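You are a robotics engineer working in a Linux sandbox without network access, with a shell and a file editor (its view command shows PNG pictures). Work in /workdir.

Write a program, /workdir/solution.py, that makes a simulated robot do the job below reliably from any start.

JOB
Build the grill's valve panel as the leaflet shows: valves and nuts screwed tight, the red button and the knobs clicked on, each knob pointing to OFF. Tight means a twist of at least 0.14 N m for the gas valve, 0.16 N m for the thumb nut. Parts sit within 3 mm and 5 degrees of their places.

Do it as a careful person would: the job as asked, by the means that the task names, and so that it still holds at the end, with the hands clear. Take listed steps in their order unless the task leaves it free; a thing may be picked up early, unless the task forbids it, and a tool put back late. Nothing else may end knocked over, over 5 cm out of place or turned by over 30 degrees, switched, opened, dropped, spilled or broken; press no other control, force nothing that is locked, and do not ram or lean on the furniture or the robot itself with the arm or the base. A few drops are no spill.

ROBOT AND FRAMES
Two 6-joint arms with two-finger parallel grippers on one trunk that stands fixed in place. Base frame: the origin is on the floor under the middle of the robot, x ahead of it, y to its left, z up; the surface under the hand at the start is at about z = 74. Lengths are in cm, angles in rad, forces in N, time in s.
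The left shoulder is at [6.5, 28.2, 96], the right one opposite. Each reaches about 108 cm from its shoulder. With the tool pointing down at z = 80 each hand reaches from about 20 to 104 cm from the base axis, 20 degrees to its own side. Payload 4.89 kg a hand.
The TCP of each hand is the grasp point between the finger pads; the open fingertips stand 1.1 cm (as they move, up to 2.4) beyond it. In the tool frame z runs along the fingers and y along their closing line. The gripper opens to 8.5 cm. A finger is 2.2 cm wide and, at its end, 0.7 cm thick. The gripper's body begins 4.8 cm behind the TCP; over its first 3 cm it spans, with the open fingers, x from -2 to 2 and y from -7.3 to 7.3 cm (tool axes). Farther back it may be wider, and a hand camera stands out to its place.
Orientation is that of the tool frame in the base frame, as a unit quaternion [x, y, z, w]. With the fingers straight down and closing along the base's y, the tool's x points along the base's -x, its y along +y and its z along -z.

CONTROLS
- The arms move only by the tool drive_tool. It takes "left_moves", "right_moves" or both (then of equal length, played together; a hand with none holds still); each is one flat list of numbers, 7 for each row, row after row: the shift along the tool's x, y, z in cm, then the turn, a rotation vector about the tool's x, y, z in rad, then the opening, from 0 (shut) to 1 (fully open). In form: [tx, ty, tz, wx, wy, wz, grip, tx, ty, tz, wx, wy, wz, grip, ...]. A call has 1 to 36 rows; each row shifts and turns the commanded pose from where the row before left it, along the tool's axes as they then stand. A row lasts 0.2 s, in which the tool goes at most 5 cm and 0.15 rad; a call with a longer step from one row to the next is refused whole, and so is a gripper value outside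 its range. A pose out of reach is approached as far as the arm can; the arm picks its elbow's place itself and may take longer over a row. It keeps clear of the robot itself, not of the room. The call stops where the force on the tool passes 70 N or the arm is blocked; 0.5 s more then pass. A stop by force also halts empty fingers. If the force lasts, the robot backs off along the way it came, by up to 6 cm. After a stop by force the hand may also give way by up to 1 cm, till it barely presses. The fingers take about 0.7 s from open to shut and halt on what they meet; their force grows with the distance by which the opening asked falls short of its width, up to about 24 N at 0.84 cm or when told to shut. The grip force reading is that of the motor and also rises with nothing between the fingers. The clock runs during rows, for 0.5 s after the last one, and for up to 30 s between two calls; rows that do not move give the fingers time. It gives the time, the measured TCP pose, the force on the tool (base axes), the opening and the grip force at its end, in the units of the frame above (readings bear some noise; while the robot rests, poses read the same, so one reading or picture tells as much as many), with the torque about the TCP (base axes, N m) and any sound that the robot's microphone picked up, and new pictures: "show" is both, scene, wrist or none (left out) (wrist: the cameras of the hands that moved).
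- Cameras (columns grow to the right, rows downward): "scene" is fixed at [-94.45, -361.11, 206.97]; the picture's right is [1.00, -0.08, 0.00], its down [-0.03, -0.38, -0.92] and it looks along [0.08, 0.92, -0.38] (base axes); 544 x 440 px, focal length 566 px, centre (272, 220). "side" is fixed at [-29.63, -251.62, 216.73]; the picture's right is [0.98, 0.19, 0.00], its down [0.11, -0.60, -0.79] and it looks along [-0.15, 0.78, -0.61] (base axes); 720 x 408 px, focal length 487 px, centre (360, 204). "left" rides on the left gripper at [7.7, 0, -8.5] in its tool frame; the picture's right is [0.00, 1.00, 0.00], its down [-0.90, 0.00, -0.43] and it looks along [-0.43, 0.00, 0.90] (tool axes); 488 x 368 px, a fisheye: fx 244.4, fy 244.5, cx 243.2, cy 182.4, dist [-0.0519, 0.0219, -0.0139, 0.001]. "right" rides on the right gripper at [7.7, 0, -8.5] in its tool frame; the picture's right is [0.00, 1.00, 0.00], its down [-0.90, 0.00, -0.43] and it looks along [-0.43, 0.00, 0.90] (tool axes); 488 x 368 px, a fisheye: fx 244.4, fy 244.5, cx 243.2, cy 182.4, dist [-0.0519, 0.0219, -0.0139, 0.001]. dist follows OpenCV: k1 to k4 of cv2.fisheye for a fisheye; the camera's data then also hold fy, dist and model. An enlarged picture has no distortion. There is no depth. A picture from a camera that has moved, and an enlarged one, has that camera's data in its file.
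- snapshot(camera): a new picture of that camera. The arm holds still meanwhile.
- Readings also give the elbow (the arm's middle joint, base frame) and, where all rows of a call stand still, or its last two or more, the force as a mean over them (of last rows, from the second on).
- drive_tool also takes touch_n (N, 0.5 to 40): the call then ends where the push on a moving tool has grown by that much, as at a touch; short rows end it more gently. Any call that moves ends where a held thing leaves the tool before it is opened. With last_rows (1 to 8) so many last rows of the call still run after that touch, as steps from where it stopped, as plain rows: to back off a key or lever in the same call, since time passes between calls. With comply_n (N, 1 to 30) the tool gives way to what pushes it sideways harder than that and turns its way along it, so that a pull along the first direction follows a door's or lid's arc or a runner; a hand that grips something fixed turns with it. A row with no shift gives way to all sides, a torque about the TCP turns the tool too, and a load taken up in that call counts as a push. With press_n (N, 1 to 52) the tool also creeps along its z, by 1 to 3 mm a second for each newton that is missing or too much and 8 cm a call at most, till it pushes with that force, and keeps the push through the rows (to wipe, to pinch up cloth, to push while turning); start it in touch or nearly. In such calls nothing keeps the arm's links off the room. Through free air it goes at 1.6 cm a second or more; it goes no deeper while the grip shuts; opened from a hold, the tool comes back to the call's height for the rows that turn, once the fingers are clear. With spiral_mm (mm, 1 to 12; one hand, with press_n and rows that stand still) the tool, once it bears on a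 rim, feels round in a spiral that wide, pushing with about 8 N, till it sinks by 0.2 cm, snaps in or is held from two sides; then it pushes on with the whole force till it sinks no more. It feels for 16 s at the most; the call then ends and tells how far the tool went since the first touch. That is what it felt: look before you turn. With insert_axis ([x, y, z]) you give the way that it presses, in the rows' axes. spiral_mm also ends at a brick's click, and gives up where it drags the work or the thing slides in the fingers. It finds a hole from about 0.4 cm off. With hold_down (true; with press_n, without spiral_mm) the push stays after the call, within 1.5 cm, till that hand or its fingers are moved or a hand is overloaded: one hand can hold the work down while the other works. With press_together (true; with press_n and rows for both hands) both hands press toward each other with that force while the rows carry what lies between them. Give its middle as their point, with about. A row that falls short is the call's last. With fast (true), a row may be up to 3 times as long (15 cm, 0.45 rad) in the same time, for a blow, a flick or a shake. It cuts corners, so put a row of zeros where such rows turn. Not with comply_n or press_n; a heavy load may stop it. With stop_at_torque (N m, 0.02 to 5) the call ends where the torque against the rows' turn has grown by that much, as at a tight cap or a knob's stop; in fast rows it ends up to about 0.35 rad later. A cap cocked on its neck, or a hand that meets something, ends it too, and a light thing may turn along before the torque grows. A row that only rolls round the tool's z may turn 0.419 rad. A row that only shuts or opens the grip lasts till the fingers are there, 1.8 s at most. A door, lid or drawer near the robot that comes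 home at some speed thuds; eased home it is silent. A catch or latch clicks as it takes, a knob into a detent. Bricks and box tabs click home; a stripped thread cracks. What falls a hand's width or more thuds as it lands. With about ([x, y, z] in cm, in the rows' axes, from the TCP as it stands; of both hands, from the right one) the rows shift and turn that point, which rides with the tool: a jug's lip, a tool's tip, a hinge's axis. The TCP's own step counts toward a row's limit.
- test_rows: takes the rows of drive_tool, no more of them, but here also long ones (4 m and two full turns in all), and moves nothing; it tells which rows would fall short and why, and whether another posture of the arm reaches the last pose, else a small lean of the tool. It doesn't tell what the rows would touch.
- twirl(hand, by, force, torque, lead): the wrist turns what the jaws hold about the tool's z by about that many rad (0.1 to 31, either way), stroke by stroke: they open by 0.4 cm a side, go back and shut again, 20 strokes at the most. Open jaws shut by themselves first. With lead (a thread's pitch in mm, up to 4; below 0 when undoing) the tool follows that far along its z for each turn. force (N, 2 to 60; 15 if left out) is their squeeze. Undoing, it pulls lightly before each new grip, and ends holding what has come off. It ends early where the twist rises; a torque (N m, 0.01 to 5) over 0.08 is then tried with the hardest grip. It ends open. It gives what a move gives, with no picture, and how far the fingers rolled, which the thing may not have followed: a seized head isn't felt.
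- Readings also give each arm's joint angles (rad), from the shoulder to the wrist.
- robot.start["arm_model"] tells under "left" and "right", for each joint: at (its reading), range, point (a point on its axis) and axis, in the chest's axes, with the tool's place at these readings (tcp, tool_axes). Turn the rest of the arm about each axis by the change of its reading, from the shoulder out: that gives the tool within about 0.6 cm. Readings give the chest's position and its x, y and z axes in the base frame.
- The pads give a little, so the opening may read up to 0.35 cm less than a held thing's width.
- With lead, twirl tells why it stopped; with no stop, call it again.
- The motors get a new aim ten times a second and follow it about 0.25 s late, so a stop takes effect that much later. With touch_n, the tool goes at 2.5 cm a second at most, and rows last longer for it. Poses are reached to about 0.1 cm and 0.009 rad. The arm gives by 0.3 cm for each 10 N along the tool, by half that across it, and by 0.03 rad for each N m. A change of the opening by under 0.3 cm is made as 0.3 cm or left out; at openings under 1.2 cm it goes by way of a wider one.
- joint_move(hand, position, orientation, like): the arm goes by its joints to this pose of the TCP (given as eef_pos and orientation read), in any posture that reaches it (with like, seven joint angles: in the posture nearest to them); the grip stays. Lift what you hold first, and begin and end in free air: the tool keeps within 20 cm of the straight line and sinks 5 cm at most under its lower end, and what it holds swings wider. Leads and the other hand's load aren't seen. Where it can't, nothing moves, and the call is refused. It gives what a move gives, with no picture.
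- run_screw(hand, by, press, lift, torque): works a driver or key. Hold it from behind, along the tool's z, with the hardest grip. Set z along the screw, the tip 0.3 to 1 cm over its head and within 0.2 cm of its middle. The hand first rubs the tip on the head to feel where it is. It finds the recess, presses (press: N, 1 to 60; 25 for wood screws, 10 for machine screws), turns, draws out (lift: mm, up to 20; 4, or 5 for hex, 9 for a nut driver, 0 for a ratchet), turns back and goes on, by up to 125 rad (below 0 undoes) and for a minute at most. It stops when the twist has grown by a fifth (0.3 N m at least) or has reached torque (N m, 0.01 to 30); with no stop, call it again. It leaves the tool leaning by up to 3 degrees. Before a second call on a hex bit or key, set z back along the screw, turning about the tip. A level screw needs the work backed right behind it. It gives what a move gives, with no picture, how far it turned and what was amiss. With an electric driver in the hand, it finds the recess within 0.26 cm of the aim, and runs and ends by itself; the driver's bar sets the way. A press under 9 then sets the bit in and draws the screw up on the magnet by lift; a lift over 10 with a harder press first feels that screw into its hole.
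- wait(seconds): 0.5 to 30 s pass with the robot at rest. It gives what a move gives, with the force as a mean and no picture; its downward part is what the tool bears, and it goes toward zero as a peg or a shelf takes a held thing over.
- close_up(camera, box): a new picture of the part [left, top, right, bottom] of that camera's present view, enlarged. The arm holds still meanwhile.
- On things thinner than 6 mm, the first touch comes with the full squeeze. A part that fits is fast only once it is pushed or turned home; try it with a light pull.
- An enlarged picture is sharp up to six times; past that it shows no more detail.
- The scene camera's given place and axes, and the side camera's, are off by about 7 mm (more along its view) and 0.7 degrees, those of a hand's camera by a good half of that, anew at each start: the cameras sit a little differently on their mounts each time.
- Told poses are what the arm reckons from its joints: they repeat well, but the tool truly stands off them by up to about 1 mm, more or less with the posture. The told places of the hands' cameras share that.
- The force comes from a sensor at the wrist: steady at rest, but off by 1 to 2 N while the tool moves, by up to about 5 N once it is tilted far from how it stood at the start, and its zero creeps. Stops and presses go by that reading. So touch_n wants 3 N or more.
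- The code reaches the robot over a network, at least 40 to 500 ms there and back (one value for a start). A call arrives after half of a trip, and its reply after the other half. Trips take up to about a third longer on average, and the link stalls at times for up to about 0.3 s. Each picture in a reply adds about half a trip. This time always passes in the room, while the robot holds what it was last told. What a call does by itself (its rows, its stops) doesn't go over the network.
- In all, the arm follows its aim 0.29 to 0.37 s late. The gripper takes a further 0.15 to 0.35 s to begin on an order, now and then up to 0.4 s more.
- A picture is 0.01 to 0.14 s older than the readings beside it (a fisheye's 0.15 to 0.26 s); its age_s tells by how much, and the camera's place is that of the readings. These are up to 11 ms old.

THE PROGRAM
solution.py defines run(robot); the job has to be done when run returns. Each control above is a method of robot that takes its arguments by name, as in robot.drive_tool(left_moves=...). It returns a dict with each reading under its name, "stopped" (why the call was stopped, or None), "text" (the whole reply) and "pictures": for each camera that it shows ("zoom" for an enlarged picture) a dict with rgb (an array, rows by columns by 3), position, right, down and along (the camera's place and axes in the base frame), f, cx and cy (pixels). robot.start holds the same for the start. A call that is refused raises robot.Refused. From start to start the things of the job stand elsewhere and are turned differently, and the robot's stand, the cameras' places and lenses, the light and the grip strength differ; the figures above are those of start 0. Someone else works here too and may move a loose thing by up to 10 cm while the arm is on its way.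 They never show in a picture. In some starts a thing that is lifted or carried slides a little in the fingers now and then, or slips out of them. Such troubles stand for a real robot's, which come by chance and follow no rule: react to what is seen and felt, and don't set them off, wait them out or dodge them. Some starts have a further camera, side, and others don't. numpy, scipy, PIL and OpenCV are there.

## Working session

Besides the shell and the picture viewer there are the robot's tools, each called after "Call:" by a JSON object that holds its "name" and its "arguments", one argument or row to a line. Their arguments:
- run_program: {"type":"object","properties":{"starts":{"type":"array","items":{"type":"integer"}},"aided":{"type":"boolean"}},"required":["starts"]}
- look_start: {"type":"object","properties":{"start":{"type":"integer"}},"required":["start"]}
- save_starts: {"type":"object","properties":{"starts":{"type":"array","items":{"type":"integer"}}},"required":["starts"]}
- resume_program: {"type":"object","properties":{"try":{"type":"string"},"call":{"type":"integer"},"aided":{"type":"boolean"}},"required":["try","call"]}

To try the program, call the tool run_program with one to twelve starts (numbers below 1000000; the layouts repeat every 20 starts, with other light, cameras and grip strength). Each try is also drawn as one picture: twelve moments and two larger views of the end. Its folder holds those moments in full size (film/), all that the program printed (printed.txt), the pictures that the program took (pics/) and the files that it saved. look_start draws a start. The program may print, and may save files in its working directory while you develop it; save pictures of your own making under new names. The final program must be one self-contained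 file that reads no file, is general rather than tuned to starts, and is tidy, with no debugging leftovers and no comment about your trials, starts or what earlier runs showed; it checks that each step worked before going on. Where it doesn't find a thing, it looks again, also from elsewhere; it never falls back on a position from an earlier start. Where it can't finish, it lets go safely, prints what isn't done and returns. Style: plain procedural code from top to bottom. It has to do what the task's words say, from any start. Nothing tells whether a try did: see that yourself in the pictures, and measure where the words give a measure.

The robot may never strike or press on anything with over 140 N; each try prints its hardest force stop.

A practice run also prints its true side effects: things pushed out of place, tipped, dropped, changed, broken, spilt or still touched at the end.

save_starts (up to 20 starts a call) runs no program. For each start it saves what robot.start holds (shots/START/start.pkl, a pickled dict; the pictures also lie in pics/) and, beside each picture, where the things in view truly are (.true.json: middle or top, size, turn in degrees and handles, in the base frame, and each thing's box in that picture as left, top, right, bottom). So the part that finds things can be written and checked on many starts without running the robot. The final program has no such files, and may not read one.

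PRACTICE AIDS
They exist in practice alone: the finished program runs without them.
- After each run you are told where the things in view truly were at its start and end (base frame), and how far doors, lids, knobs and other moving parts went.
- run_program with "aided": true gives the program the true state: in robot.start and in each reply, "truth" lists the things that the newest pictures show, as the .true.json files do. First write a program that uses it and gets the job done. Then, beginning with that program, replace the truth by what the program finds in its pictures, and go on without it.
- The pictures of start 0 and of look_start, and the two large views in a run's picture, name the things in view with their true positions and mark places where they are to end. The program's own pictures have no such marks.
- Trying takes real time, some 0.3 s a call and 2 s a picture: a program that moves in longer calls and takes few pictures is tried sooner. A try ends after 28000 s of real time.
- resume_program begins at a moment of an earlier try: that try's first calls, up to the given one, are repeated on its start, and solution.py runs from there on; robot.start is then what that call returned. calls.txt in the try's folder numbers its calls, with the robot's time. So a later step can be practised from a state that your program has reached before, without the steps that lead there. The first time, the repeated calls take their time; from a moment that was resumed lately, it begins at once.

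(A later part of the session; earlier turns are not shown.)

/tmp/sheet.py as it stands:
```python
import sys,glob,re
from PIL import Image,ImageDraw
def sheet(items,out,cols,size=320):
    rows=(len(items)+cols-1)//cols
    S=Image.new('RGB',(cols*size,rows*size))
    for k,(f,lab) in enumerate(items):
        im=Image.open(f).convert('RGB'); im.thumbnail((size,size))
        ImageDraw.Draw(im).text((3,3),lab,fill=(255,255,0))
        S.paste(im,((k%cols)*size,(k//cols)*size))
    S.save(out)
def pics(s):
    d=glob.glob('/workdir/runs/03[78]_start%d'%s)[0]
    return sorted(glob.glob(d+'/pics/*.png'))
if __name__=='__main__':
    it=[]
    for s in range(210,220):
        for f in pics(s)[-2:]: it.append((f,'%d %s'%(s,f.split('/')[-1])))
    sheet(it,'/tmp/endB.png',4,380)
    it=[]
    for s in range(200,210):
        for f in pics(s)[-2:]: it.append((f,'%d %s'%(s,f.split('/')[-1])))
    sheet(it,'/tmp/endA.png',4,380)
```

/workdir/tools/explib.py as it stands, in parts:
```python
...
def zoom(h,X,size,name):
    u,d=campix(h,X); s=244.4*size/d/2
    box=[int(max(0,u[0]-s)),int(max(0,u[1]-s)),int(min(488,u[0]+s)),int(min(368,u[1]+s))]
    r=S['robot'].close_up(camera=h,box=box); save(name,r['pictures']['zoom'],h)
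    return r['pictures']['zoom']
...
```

Call:
{"name": "run_program", "arguments": {
  "starts": [540,541,542,543,544,545,546,547,548,549]
}}

```text
start 540: the program ran to its end; ended at 2195 s after 522 calls; force stops 0; side effects: none; picture: runs/048_start540/film.png
truly, at the start (base frame, cm): gas manifold middle [52.8, -5.6, 78.7], turned 99.0 degrees; sealing washer middle [48.2, 15.2, 76.2], turned -82.0 degrees; sealing washer middle [54.0, 16.0, 76.2], turned -82.0 degrees; sealing washer middle [59.7, 16.7, 76.2], turned -82.0 degrees; fascia plate middle [39.2, -5.2, 74.8], turned -87.0 degrees; gas valve middle [49.5, 25.0, 75.3], turned 99.0 degrees; gas valve middle [45.6, 32.5, 75.3], turned 3.0 degrees; gas valve middle [37.4, 20.7, 75.3], turned 151.0 degrees; thumb nut middle [62.5, -25.5, 74.7], turned 86.0 degrees; thumb nut middle [31.8, -6.3, 74.7], turned -76.0 degrees; control knob middle [57.3, -28.1, 75.2], turned -22.0 degrees; control knob middle [49.8, -27.2, 75.2], turned -180.0 degrees; control knob middle [39.4, -27.0, 75.2], turned 1.0 degrees; spark button middle [70.3, -37.0, 74.9], turned -9.0 degrees; leaflet middle [79.2, -5.2, 87.3], turned -85.0 degrees; peg board middle [54.0, 16.0, 75.3], turned -82.0 degrees
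truly, at the end (base frame, cm): gas manifold middle [52.7, -5.6, 78.7], turned 97.0 degrees; fascia plate middle [52.6, -5.5, 81.2], turned 97.0 degrees; gas valve middle [52.2, -1.6, 81.4], turned 8.0 degrees; gas valve middle [53.0, -8.0, 81.4], turned -23.0 degrees; gas valve middle [53.8, -14.3, 81.4], turned 8.0 degrees; thumb nut middle [51.0, 7.9, 82.8], turned 59.0 degrees; thumb nut middle [54.4, -19.1, 82.8], turned -114.0 degrees; control knob middle [53.8, -14.3, 83.6], turned 98.0 degrees; control knob middle [52.2, -1.6, 83.6], turned 97.0 degrees; control knob middle [53.0, -8.0, 83.6], turned 97.0 degrees; spark button middle [51.5, 3.8, 83.3], turned -57.0 degrees; wire trivet middle [60.0, 54.3, 75.5], turned -90.0 degrees; blueberry dish middle [41.0, 54.8, 76.6], turned -90.0 degrees; dough round middle [43.0, 77.9, 75.8], turned 25.0 degrees; dough round middle [35.6, 77.9, 75.8], turned -44.0 degrees; dough round middle [43.0, 85.5, 75.8], turned 2.0 degrees
Trying again: the fingers did not get the valve.
Trying again: the valve slipped out of the fingers.
Trying again: the knob slipped out of the fingers.
The panel is built.

start 541: the program ran to its end; ended at 1449 s after 400 calls; force stops 0; side effects: none; picture: runs/048_start541/film.png
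truly, at the start (base frame, cm): gas manifold middle [55.4, -1.8, 78.7], turned 98.0 degrees; sealing washer middle [51.5, 21.5, 76.2], turned -102.0 degrees; sealing washer middle [57.2, 20.3, 76.2], turned -102.0 degrees; sealing washer middle [62.9, 19.0, 76.2], turned -102.0 degrees; fascia plate middle [37.1, 12.9, 74.8], turned -93.0 degrees; gas valve middle [49.2, 39.6, 75.3], turned 32.0 degrees; gas valve middle [37.5, 34.7, 75.3], turned 11.0 degrees; gas valve middle [58.2, 40.1, 75.3], turned -16.0 degrees; thumb nut middle [35.9, -19.7, 74.7], turned 111.0 degrees; thumb nut middle [41.4, -27.6, 74.7], turned 60.0 degrees; control knob middle [64.4, -20.8, 75.2], turned 159.0 degrees; control knob middle [56.6, -31.1, 75.2], turned 87.0 degrees; control knob middle [75.4, -23.0, 75.2], turned -176.0 degrees; spark button middle [39.3, -14.0, 74.9], turned -40.0 degrees; leaflet middle [80.1, 10.4, 87.3], turned -89.0 degrees; peg board middle [57.2, 20.3, 75.3], turned -102.0 degrees
truly, at the end (base frame, cm): gas manifold middle [55.5, -1.9, 78.7], turned 91.0 degrees; sealing washer middle [55.7, -10.7, 78.8], turned -77.0 degrees; sealing washer middle [55.4, 2.1, 78.8], turned -136.0 degrees; sealing washer middle [55.5, -4.3, 78.8], turned -109.0 degrees; fascia plate middle [55.5, -1.9, 81.2], turned 90.0 degrees; gas valve middle [55.5, 2.1, 81.4], turned 4.0 degrees; gas valve middle [55.6, -10.7, 81.4], turned 63.0 degrees; gas valve middle [55.5, -4.3, 81.4], turned -85.0 degrees; thumb nut middle [55.7, -15.5, 82.8], turned 91.0 degrees; thumb nut middle [55.4, 11.7, 82.8], turned 41.0 degrees; control knob middle [55.6, -10.7, 83.6], turned 91.0 degrees; control knob middle [55.5, -4.3, 83.6], turned 90.0 degrees; control knob middle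 [55.5, 2.1, 83.6], turned 92.0 degrees; spark button middle [55.4, 7.5, 83.3], turned -94.0 degrees; wire trivet middle [60.0, 64.3, 75.5], turned -90.0 degrees; blueberry dish middle [41.0, 64.8, 76.6], turned -90.0 degrees
The panel is built.

start 542: the program ran to its end; ended at 1599 s after 390 calls; force stops 0; side effects: none; picture: runs/048_start542/film.png
truly, at the start (base frame, cm): gas manifold middle [51.7, -2.2, 78.7], turned -97.0 degrees; sealing washer middle [40.6, 26.0, 76.2], turned -89.0 degrees; sealing washer middle [46.4, 26.2, 76.2], turned -89.0 degrees; sealing washer middle [52.2, 26.3, 76.2], turned -89.0 degrees; fascia plate middle [32.1, 1.2, 74.8], turned -87.0 degrees; gas valve middle [30.8, 25.2, 75.3], turned -41.0 degrees; gas valve middle [45.7, 33.8, 75.3], turned -13.0 degrees; gas valve middle [53.0, 36.8, 75.3], turned -144.0 degrees; thumb nut middle [60.4, -23.3, 74.7], turned 111.0 degrees; thumb nut middle [37.3, -32.5, 74.7], turned -82.0 degrees; control knob middle [39.8, -27.0, 75.2], turned -121.0 degrees; control knob middle [51.1, -23.3, 75.2], turned -151.0 degrees; control knob middle [40.6, -14.5, 75.2], turned 180.0 degrees; spark button middle [45.9, -29.0, 74.9], turned 128.0 degrees; peg board middle [46.4, 26.2, 75.3], turned -89.0 degrees; leaflet middle [70.5, 2.3, 87.3], turned -92.0 degrees
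truly, at the end (base frame, cm): gas manifold middle [51.2, -2.0, 78.7], turned -102.0 degrees; sealing washer middle [51.7, 0.4, 78.8], turned -104.0 degrees; sealing washer middle [53.1, 6.5, 78.8], turned -33.0 degrees; sealing washer middle [50.4, -5.9, 78.8], turned -63.0 degrees; fascia plate middle [51.3, -1.9, 81.2], turned -103.0 degrees; gas valve middle [50.4, -5.9, 81.4], turned 110.0 degrees; gas valve middle [51.8, 0.4, 81.4], turned 80.0 degrees; gas valve middle [53.1, 6.6, 81.4], turned 48.0 degrees; thumb nut middle [48.3, -15.3, 82.8], turned 58.0 degrees; thumb nut middle [54.2, 11.3, 82.8], turned -120.0 degrees; control knob middle [53.1, 6.6, 83.6], turned -102.0 degrees; control knob middle [50.4, -5.9, 83.6], turned -103.0 degrees; control knob middle [51.8, 0.4, 83.6], turned -103.0 degrees; spark button middle [49.2, -11.2, 83.3], turned 176.0 degrees
The panel is built.

start 543: the program ran to its end; ended at 1647 s after 395 calls; force stops 0; side effects: none; picture: runs/048_start543/film.png
truly, at the start (base frame, cm): gas manifold middle [45.0, 9.1, 78.7], turned -98.0 degrees; sealing washer middle [42.4, 31.5, 76.2], turned -83.0 degrees; sealing washer middle [48.2, 32.3, 76.2], turned -83.0 degrees; sealing washer middle [53.9, 33.0, 76.2], turned -83.0 degrees; fascia plate middle [31.2, 15.2, 74.8], turned 85.0 degrees; gas valve middle [62.3, 46.3, 75.3], turned -8.0 degrees; gas valve middle [41.6, 41.5, 75.3], turned 111.0 degrees; gas valve middle [56.3, 24.3, 75.3], turned 175.0 degrees; thumb nut middle [43.2, -16.2, 74.7], turned 113.0 degrees; thumb nut middle [54.9, -21.7, 74.7], turned -17.0 degrees; control knob middle [33.1, -20.0, 75.2], turned 163.0 degrees; control knob middle [46.7, -22.2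, 75.2], turned 5.0 degrees; control knob middle [47.2, -10.3, 75.2], turned -106.0 degrees; spark button middle [57.5, 4.5, 74.9], turned -13.0 degrees; peg board middle [48.2, 32.3, 75.3], turned -83.0 degrees; leaflet middle [75.9, 6.1, 87.3], turned -107.0 degrees
truly, at the end (base frame, cm): gas manifold middle [44.4, 9.2, 78.7], turned -104.0 degrees; sealing washer middle [43.5, 5.3, 78.8], turned -90.0 degrees; sealing washer middle [46.6, 17.7, 78.8], turned -91.0 degrees; sealing washer middle [45.0, 11.6, 78.8], turned -98.0 degrees; fascia plate middle [44.4, 9.3, 81.2], turned -105.0 degrees; gas valve middle [43.4, 5.4, 81.4], turned 49.0 degrees; gas valve middle [46.6, 17.8, 81.4], turned 169.0 degrees; gas valve middle [45.0, 11.6, 81.4], turned -100.0 degrees; thumb nut middle [47.8, 22.4, 82.8], turned 62.0 degrees; thumb nut middle [41.0, -3.9, 82.8], turned -75.0 degrees; control knob middle [45.0, 11.6, 83.6], turned -104.0 degrees; control knob middle [43.4, 5.4, 83.6], turned -105.0 degrees; control knob middle [46.6, 17.8, 83.6], turned -104.0 degrees; spark button middle [42.1, 0.1, 83.3], turned 34.0 degrees; wire trivet middle [55.0, 69.3, 75.5], turned -90.0 degrees; blueberry dish middle [36.0, 69.8, 76.6], turned -90.0 degrees
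The panel is built.

start 544: the program ran to its end; ended at 1653 s after 434 calls; force stops 0; side effects: none; picture: runs/048_start544/film.png
truly, at the start (base frame, cm): gas manifold middle [52.3, -4.1, 78.7], turned -79.0 degrees; sealing washer middle [40.7, 16.5, 76.2], turned -90.0 degrees; sealing washer middle [46.5, 16.5, 76.2], turned -90.0 degrees; sealing washer middle [52.3, 16.5, 76.2], turned -90.0 degrees; fascia plate middle [32.9, 3.0, 74.8], turned -92.0 degrees; gas valve middle [56.7, 24.3, 75.3], turned 63.0 degrees; gas valve middle [46.0, 23.4, 75.3], turned 74.0 degrees; gas valve middle [61.0, 33.9, 75.3], turned -50.0 degrees; thumb nut middle [37.6, -30.7, 74.7], turned 116.0 degrees; thumb nut middle [41.2, -14.7, 74.7], turned 31.0 degrees; control knob middle [32.1, -18.5, 75.2], turned 39.0 degrees; control knob middle [50.9, -27.1, 75.2], turned -109.0 degrees; control knob middle [67.4, -32.5, 75.2], turned -113.0 degrees; spark button middle [32.8, -36.9, 74.9], turned -144.0 degrees; leaflet middle [74.0, 3.1, 87.3], turned -83.0 degrees; peg board middle [46.5, 16.5, 75.3], turned -90.0 degrees
truly, at the end (base frame, cm): gas manifold middle [52.0, -4.0, 78.7], turned -84.0 degrees; fascia plate middle [52.1, -4.0, 81.2], turned -84.0 degrees; gas valve middle [51.8, -1.6, 81.4], turned -81.0 degrees; gas valve middle [52.5, -8.0, 81.4], turned 10.0 degrees; gas valve middle [51.0, 4.7, 81.4], turned -51.0 degrees; thumb nut middle [50.5, 9.5, 82.8], turned 105.0 degrees; thumb nut middle [53.5, -17.5, 82.8], turned -1.0 degrees; control knob middle [51.8, -1.6, 83.6], turned -83.0 degrees; control knob middle [52.5, -8.0, 83.6], turned -84.0 degrees; control knob middle [51.0, 4.7, 83.6], turned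 -84.0 degrees; spark button middle [53.1, -13.4, 83.3], turned 163.0 degrees; wire trivet middle [55.0, 54.3, 75.5], turned -90.0 degrees; blueberry dish middle [36.0, 54.8, 76.6], turned -90.0 degrees; dough round middle [38.0, 77.9, 75.8], turned 25.0 degrees; leaflet middle [76.4, 83.5, 87.3], turned -90.0 degrees; dough round middle [30.6, 77.9, 75.8], turned -44.0 degrees
Trying again: the fingers did not get the knob.
The panel is built.

start 545: the program ran to its end; ended at 1455 s after 391 calls; force stops 0; side effects: none; picture: runs/048_start545/film.png
truly, at the start (base frame, cm): gas manifold middle [56.3, 4.2, 78.7], turned -76.0 degrees; sealing washer middle [37.8, 27.3, 76.2], turned -92.0 degrees; sealing washer middle [43.6, 27.1, 76.2], turned -92.0 degrees; sealing washer middle [49.4, 26.9, 76.2], turned -92.0 degrees; fascia plate middle [38.7, 6.4, 74.8], turned -80.0 degrees; gas valve middle [59.7, 42.0, 75.3], turned 68.0 degrees; gas valve middle [39.2, 34.5, 75.3], turned 35.0 degrees; gas valve middle [56.4, 34.3, 75.3], turned 78.0 degrees; thumb nut middle [39.8, -30.2, 74.7], turned -12.0 degrees; thumb nut middle [70.7, -18.7, 74.7], turned 61.0 degrees; control knob middle [43.6, -22.8, 75.2], turned 129.0 degrees; control knob middle [43.2, -14.9, 75.2], turned 174.0 degrees; control knob middle [37.6, -20.0, 75.2], turned 87.0 degrees; spark button middle [51.3, -25.6, 74.9], turned 74.0 degrees; peg board middle [43.6, 27.1, 75.3], turned -92.0 degrees; leaflet middle [81.1, 7.8, 87.3], turned -93.0 degrees
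truly, at the end (base frame, cm): gas manifold middle [56.1, 4.2, 78.7], turned -79.0 degrees; sealing washer middle [55.6, 6.6, 78.8], turned -102.0 degrees; sealing washer middle [54.3, 12.9, 78.8], turned -115.0 degrees; sealing washer middle [56.9, 0.3, 78.8], turned -111.0 degrees; fascia plate middle [56.1, 4.3, 81.2], turned -79.0 degrees; gas valve middle [55.7, 6.6, 81.4], turned 105.0 degrees; gas valve middle [56.9, 0.3, 81.4], turned -105.0 degrees; gas valve middle [54.4, 12.9, 81.4], turned 45.0 degrees; thumb nut middle [53.4, 17.6, 82.8], turned -30.0 degrees; thumb nut middle [58.8, -9.1, 82.8], turned 31.0 degrees; control knob middle [56.9, 0.3, 83.6], turned -79.0 degrees; control knob middle [54.4, 12.9, 83.6], turned -79.0 degrees; control knob middle [55.7, 6.6, 83.6], turned -78.0 degrees; spark button middle [58.0, -5.0, 83.3], turned 22.0 degrees; wire trivet middle [60.0, 64.3, 75.5], turned -90.0 degrees; blueberry dish middle [41.0, 64.8, 76.6], turned -90.0 degrees
The panel is built.

start 546: the program ran to its end; ended at 1768 s after 476 calls; force stops 0; side effects: none; picture: runs/048_start546/film.png
truly, at the start (base frame, cm): gas manifold middle [46.2, 4.4, 78.7], turned -100.0 degrees; sealing washer middle [35.7, 26.5, 76.2], turned -90.0 degrees; sealing washer middle [41.5, 26.5, 76.2], turned -90.0 degrees; sealing washer middle [47.3, 26.5, 76.2], turned -90.0 degrees; fascia plate middle [31.4, 6.5, 74.8], turned 99.0 degrees; gas valve middle [27.6, 32.5, 75.3], turned 21.0 degrees; gas valve middle [53.9, 28.0, 75.3], turned -115.0 degrees; gas valve middle [33.4, 42.9, 75.3], turned 37.0 degrees; thumb nut middle [33.0, -23.8, 74.7], turned -44.0 degrees; thumb nut middle [66.3, -22.2, 74.7],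 turned -107.0 degrees; control knob middle [25.1, -26.4, 75.2], turned 36.0 degrees; control knob middle [30.2, -17.8, 75.2], turned 161.0 degrees; control knob middle [39.1, -25.1, 75.2], turned 59.0 degrees; spark button middle [44.9, -14.5, 74.9], turned -134.0 degrees; leaflet middle [70.0, 5.1, 87.3], turned -83.0 degrees; peg board middle [41.5, 26.5, 75.3], turned -90.0 degrees
truly, at the end (base frame, cm): gas manifold middle [46.0, 4.4, 78.7], turned -105.0 degrees; fascia plate middle [46.0, 4.3, 81.2], turned -105.0 degrees; gas valve middle [48.3, 12.8, 81.4], turned 48.0 degrees; gas valve middle [44.9, 0.5, 81.4], turned 105.0 degrees; gas valve middle [46.6, 6.7, 81.4], turned 20.0 degrees; thumb nut middle [49.6, 17.5, 82.8], turned -78.0 degrees; thumb nut middle [42.3, -8.8, 82.8], turned -63.0 degrees; control knob middle [46.6, 6.7, 83.6], turned -104.0 degrees; control knob middle [44.9, 0.5, 83.6], turned -105.0 degrees; control knob middle [48.3, 12.8, 83.6], turned -106.0 degrees; spark button middle [43.4, -4.7, 83.3], turned -173.0 degrees; wire trivet middle [50.0, 64.3, 75.5], turned -90.0 degrees; blueberry dish middle [31.0, 64.8, 76.6], turned -90.0 degrees
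Trying again: the valve slipped out of the fingers.
Trying again: the fingers did not get the nut.
The panel is built.

start 547: the program ran to its end; ended at 1514 s after 395 calls; force stops 0; side effects: none; picture: runs/048_start547/film.png
truly, at the start (base frame, cm): gas manifold middle [48.0, -1.2, 78.7], turned -86.0 degrees; sealing washer middle [40.9, 19.3, 76.2], turned -88.0 degrees; sealing washer middle [46.7, 19.5, 76.2], turned -88.0 degrees; sealing washer middle [52.5, 19.7, 76.2], turned -88.0 degrees; fascia plate middle [25.2, 7.3, 74.8], turned -94.0 degrees; gas valve middle [52.8, 40.2, 75.3], turned 53.0 degrees; gas valve middle [43.1, 33.9, 75.3], turned 138.0 degrees; gas valve middle [49.4, 48.7, 75.3], turned -92.0 degrees; thumb nut middle [27.3, -24.5, 74.7], turned -46.0 degrees; thumb nut middle [59.0, -27.8, 74.7], turned -140.0 degrees; control knob middle [35.1, -4.8, 75.2], turned 35.0 degrees; control knob middle [35.3, -12.8, 75.2], turned -133.0 degrees; control knob middle [51.6, -23.7, 75.2], turned 67.0 degrees; spark button middle [44.4, -21.0, 74.9], turned -56.0 degrees; leaflet middle [70.1, -2.1, 87.3], turned -81.0 degrees; peg board middle [46.7, 19.5, 75.3], turned -88.0 degrees
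truly, at the end (base frame, cm): gas manifold middle [47.9, -1.1, 78.7], turned -87.0 degrees; sealing washer middle [48.1, -5.1, 78.8], turned -152.0 degrees; sealing washer middle [47.4, 7.7, 78.8], turned -165.0 degrees; sealing washer middle [47.7, 1.2, 78.8], turned -92.0 degrees; fascia plate middle [47.8, -1.1, 81.2], turned -87.0 degrees; gas valve middle [48.1, -5.1, 81.4], turned 6.0 degrees; gas valve middle [47.4, 7.7, 81.4], turned 63.0 degrees; gas valve middle [47.7, 1.3, 81.4], turned -25.0 degrees; thumb nut middle [47.1, 12.5, 82.8], turned -68.0 degrees; thumb nut middle [48.6, -14.7, 82.8], turned -161.0 degrees; control knob middle [47.4, 7.7, 83.6], turned -87.0 degrees; control knob middle [47.7, 1.3, 83.6], turned -87.0 degrees; control knob middle [48.1, -5.1, 83.6], turned -87.0 degrees; spark button middle [48.4, -10.5, 83.3], turned -133.0 degrees; wire trivet middle [50.0, 64.3, 75.5], turned -90.0 degrees; blueberry dish middle [31.0, 64.8, 76.6], turned -90.0 degrees
The panel is built.

start 548: the program ran to its end; ended at 1483 s after 383 calls; force stops 0; side effects: none; picture: runs/048_start548/film.png
truly, at the start (base frame, cm): gas manifold middle [56.7, 0.1, 78.7], turned 100.0 degrees; sealing washer middle [51.5, 25.2, 76.2], turned -87.0 degrees; sealing washer middle [57.3, 25.6, 76.2], turned -87.0 degrees; sealing washer middle [63.1, 25.9, 76.2], turned -87.0 degrees; fascia plate middle [40.3, -0.1, 74.8], turned -90.0 degrees; gas valve middle [38.6, 25.5, 75.3], turned 65.0 degrees; gas valve middle [57.3, 33.5, 75.3], turned -59.0 degrees; gas valve middle [55.1, 40.4, 75.3], turned 9.0 degrees; thumb nut middle [43.6, -34.1, 74.7], turned 160.0 degrees; thumb nut middle [60.4, -19.4, 74.7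], turned 92.0 degrees; control knob middle [71.3, -32.8, 75.2], turned 164.0 degrees; control knob middle [48.3, -23.2, 75.2], turned 45.0 degrees; control knob middle [64.4, -24.8, 75.2], turned 27.0 degrees; spark button middle [68.9, 6.0, 74.9], turned 133.0 degrees; peg board middle [57.3, 25.6, 75.3], turned -87.0 degrees; leaflet middle [84.2, -2.7, 87.3], turned -90.0 degrees
truly, at the end (base frame, cm): gas manifold middle [56.6, 0.3, 78.7], turned 97.0 degrees; sealing washer middle [56.8, -2.1, 78.8], turned -79.0 degrees; sealing washer middle [56.1, 4.3, 78.8], turned -111.0 degrees; sealing washer middle [57.7, -8.4, 78.8], turned -115.0 degrees; fascia plate middle [56.6, 0.4, 81.2], turned 97.0 degrees; gas valve middle [56.9, -2.0, 81.4], turned 40.0 degrees; gas valve middle [56.1, 4.3, 81.4], turned 11.0 degrees; gas valve middle [57.7, -8.4, 81.4], turned -105.0 degrees; thumb nut middle [58.3, -13.2, 82.8], turned 145.0 degrees; thumb nut middle [54.9, 13.8, 82.8], turned -11.0 degrees; control knob middle [56.9, -2.0, 83.6], turned 97.0 degrees; control knob middle [56.1, 4.3, 83.6], turned 97.0 degrees; control knob middle [57.7, -8.4, 83.6], turned 97.0 degrees; spark button middle [55.4, 9.7, 83.3], turned 74.0 degrees; blueberry dish middle [46.0, 59.8, 76.6], turned -90.0 degrees; wire trivet middle [65.0, 59.3, 75.5], turned -90.0 degrees
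The panel is built.

start 549: the program ran to its end; ended at 1499 s after 402 calls; force stops 0; side effects: none; picture: runs/048_start549/film.png
truly, at the start (base frame, cm): gas manifold middle [50.4, -11.3, 78.7], turned 106.0 degrees; sealing washer middle [43.7, 14.1, 76.2], turned -115.0 degrees; sealing washer middle [49.0, 11.6, 76.2], turned -115.0 degrees; sealing washer middle [54.2, 9.1, 76.2], turned -115.0 degrees; fascia plate middle [30.9, 2.2, 74.8], turned -83.0 degrees; gas valve middle [60.3, 22.1, 75.3], turned -133.0 degrees; gas valve middle [44.5, 32.1, 75.3], turned 111.0 degrees; gas valve middle [55.0, 31.5, 75.3], turned -50.0 degrees; thumb nut middle [34.5, -38.8, 74.7], turned -76.0 degrees; thumb nut middle [65.0, -30.2, 74.7], turned 52.0 degrees; control knob middle [50.6, -34.5, 75.2], turned 72.0 degrees; control knob middle [53.5, -42.1, 75.2], turned 5.0 degrees; control knob middle [34.8, -20.9, 75.2], turned -173.0 degrees; spark button middle [57.6, -32.6, 74.9], turned -127.0 degrees; peg board middle [49.0, 11.6, 75.3], turned -115.0 degrees; leaflet middle [75.8, -5.2, 87.3], turned -87.0 degrees
truly, at the end (base frame, cm): gas manifold middle [50.4, -11.2, 78.7], turned 106.0 degrees; sealing washer middle [49.3, -7.3, 78.8], turned -153.0 degrees; sealing washer middle [51.0, -13.5, 78.8], turned -167.0 degrees; sealing washer middle [52.8, -19.6, 78.8], turned 135.0 degrees; fascia plate middle [50.4, -11.1, 81.2], turned 106.0 degrees; gas valve middle [52.8, -19.6, 81.4], turned 17.0 degrees; gas valve middle [51.0, -13.5, 81.4], turned -101.0 degrees; gas valve middle [49.3, -7.3, 81.4], turned -97.0 degrees; thumb nut middle [54.1, -24.3, 82.8], turned -101.0 degrees; thumb nut middle [46.7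, 1.9, 82.8], turned 2.0 degrees; control knob middle [51.0, -13.5, 83.6], turned 106.0 degrees; control knob middle [49.3, -7.3, 83.6], turned 105.0 degrees; control knob middle [52.8, -19.6, 83.6], turned 106.0 degrees; spark button middle [47.8, -2.1, 83.3], turned -143.0 degrees; wire trivet middle [55.0, 49.3, 75.5], turned -90.0 degrees; blueberry dish middle [36.0, 49.8, 76.6], turned -90.0 degrees
The panel is built.
```

```bash
cd /workdir && cp -r src /tmp/src_048 && cat /tmp/retry.py | head -60; ls runs/048_start540 runs/048_start540/film; ls runs/048_start540/pics | wc -l
```

```text
import sys; sys.path.insert(0,'/tmp')
from sheet import sheet
import glob
it=[]
for d in sys.argv[1:]:
    p=sorted(glob.glob('/workdir/runs/%s/pics/*.png'%d))
    names=[f.split('/')[-1][:-4] for f in p]
    for k in range(20,len(p)):
        if 'left' in names[k] and 'zoom' in names[k-1]:
            nxt=[f for f in p[k+8:k+14]]
            it+=[(f,d[-3:]+' '+f.split('/')[-1][:-4]) for f in (p[k-1],p[k+2],p[k+6],nxt[1])]
sheet(it,'/tmp/a.png',4,380)
runs/048_start540:
calls.txt
film
film.png
pics
printed.txt
solution.py

runs/048_start540/film:
00_0s.png
01_59s.png
02_115s.png
03_203s.png
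04_283s.png
05_403s.png
06_717s.png
07_1051s.png
08_1375s.png
09_1671s.png
10_1972s.png
11_2195s.png
314
```

View /workdir/runs/048_start540/film.png

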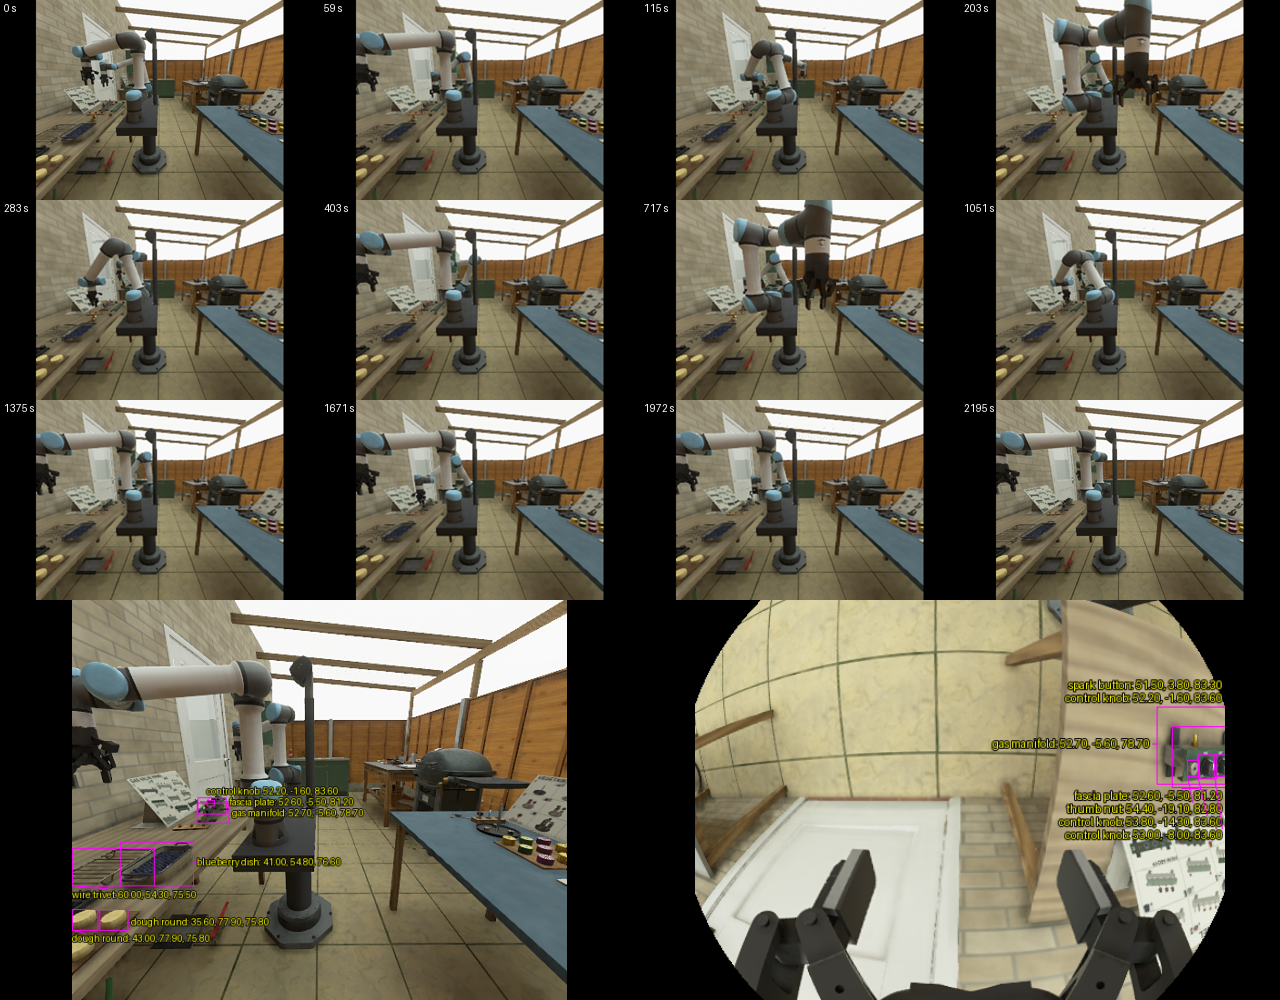

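```bash
cd /workdir && cat /tmp/sheet.py; for d in 540 544 546; do echo $d; grep -n "twirl" runs/048_start$d/calls.txt | head -2 | cut -c1-200; done; sed -n 1,3p runs/048_start540/calls.txt | cut -c1-200; ls runs/048_start540/pics | head -70 | tr '\n' ' '
```

```text
import sys,glob,re
from PIL import Image,ImageDraw
def sheet(items,out,cols,size=320):
    rows=(len(items)+cols-1)//cols
    S=Image.new('RGB',(cols*size,rows*size))
    for k,(f,lab) in enumerate(items):
        im=Image.open(f).convert('RGB'); im.thumbnail((size,size))
        ImageDraw.Draw(im).text((3,3),lab,fill=(255,255,0))
        S.paste(im,((k%cols)*size,(k//cols)*size))
    S.save(out)
def pics(s):
    d=glob.glob('/workdir/runs/03[78]_start%d'%s)[0]
    return sorted(glob.glob(d+'/pics/*.png'))
if __name__=='__main__':
    it=[]
    for s in range(210,220):
        for f in pics(s)[-2:]: it.append((f,'%d %s'%(s,f.split('/')[-1])))
    sheet(it,'/tmp/endB.png',4,380)
    it=[]
    for s in range(200,210):
        for f in pics(s)[-2:]: it.append((f,'%d %s'%(s,f.split('/')[-1])))
    sheet(it,'/tmp/endA.png',4,380)
540
183:183 669.2 s twirl
184:184 717.2 s twirl
544
122:122 351.0 s twirl
123:123 398.1 s twirl
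546
135:135 379.1 s twirl
136:136 416.9 s twirl
1 4.0 s drive_tool
2 6.6 s drive_tool
3 7.1 s snapshot
000_left.json 000_left.png 000_right.json 000_right.png 000_scene.json 000_scene.png 000_side.json 000_side.png 004_left.json 004_left.png 006_left.json 006_left.png 009_left.json 009_left.png 011_left.json 011_left.png 015_right.json 015_right.png 018_right.json 018_right.png 020_right.json 020_right.png 023_right.json 023_right.png 026_zoom.json 026_zoom.png 027_zoom.json 027_zoom.png 030_zoom.json 030_zoom.png 031_zoom.json 031_zoom.png 034_zoom.json 034_zoom.png 035_zoom.json 035_zoom.png 039_zoom.json 039_zoom.png 040_zoom.json 040_zoom.png 048_zoom.json 048_zoom.png 049_zoom.json 049_zoom.png 051_zoom.json 051_zoom.png 053_zoom.json 053_zoom.png 055_zoom.json 055_zoom.png 056_zoom.json 056_zoom.png 059_zoom.json 059_zoom.png 060_zoom.json 060_zoom.png 067_zoom.json 067_zoom.png 076_zoom.json 076_zoom.png 083_zoom.json 083_zoom.png 084_zoom.json 084_zoom.png 085_zoom.json 085_zoom.png 092_zoom.json 092_zoom.png 100_zoom.json 100_zoom.png 
```

```bash
cd /workdir && cat > /tmp/chk.py <<'EOF'
import sys,glob
sys.path.insert(0,'/tmp')
from sheet import sheet
it=[]
for d in sys.argv[1:]:
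    p=sorted(f for f in glob.glob('/workdir/runs/%s/pics/*zoom.png'%d))
    # 16 calibration pictures, then five for each washer
    for f in (p[29],p[30],p[-2],p[-1]):
        it.append((f,d[-3:]+' '+f.split('/')[-1][:-4]))
sheet(it,'/tmp/a.png',4,380)
EOF
python /tmp/chk.py 048_start540 048_start544 048_start546
```

```text
(no output)
```

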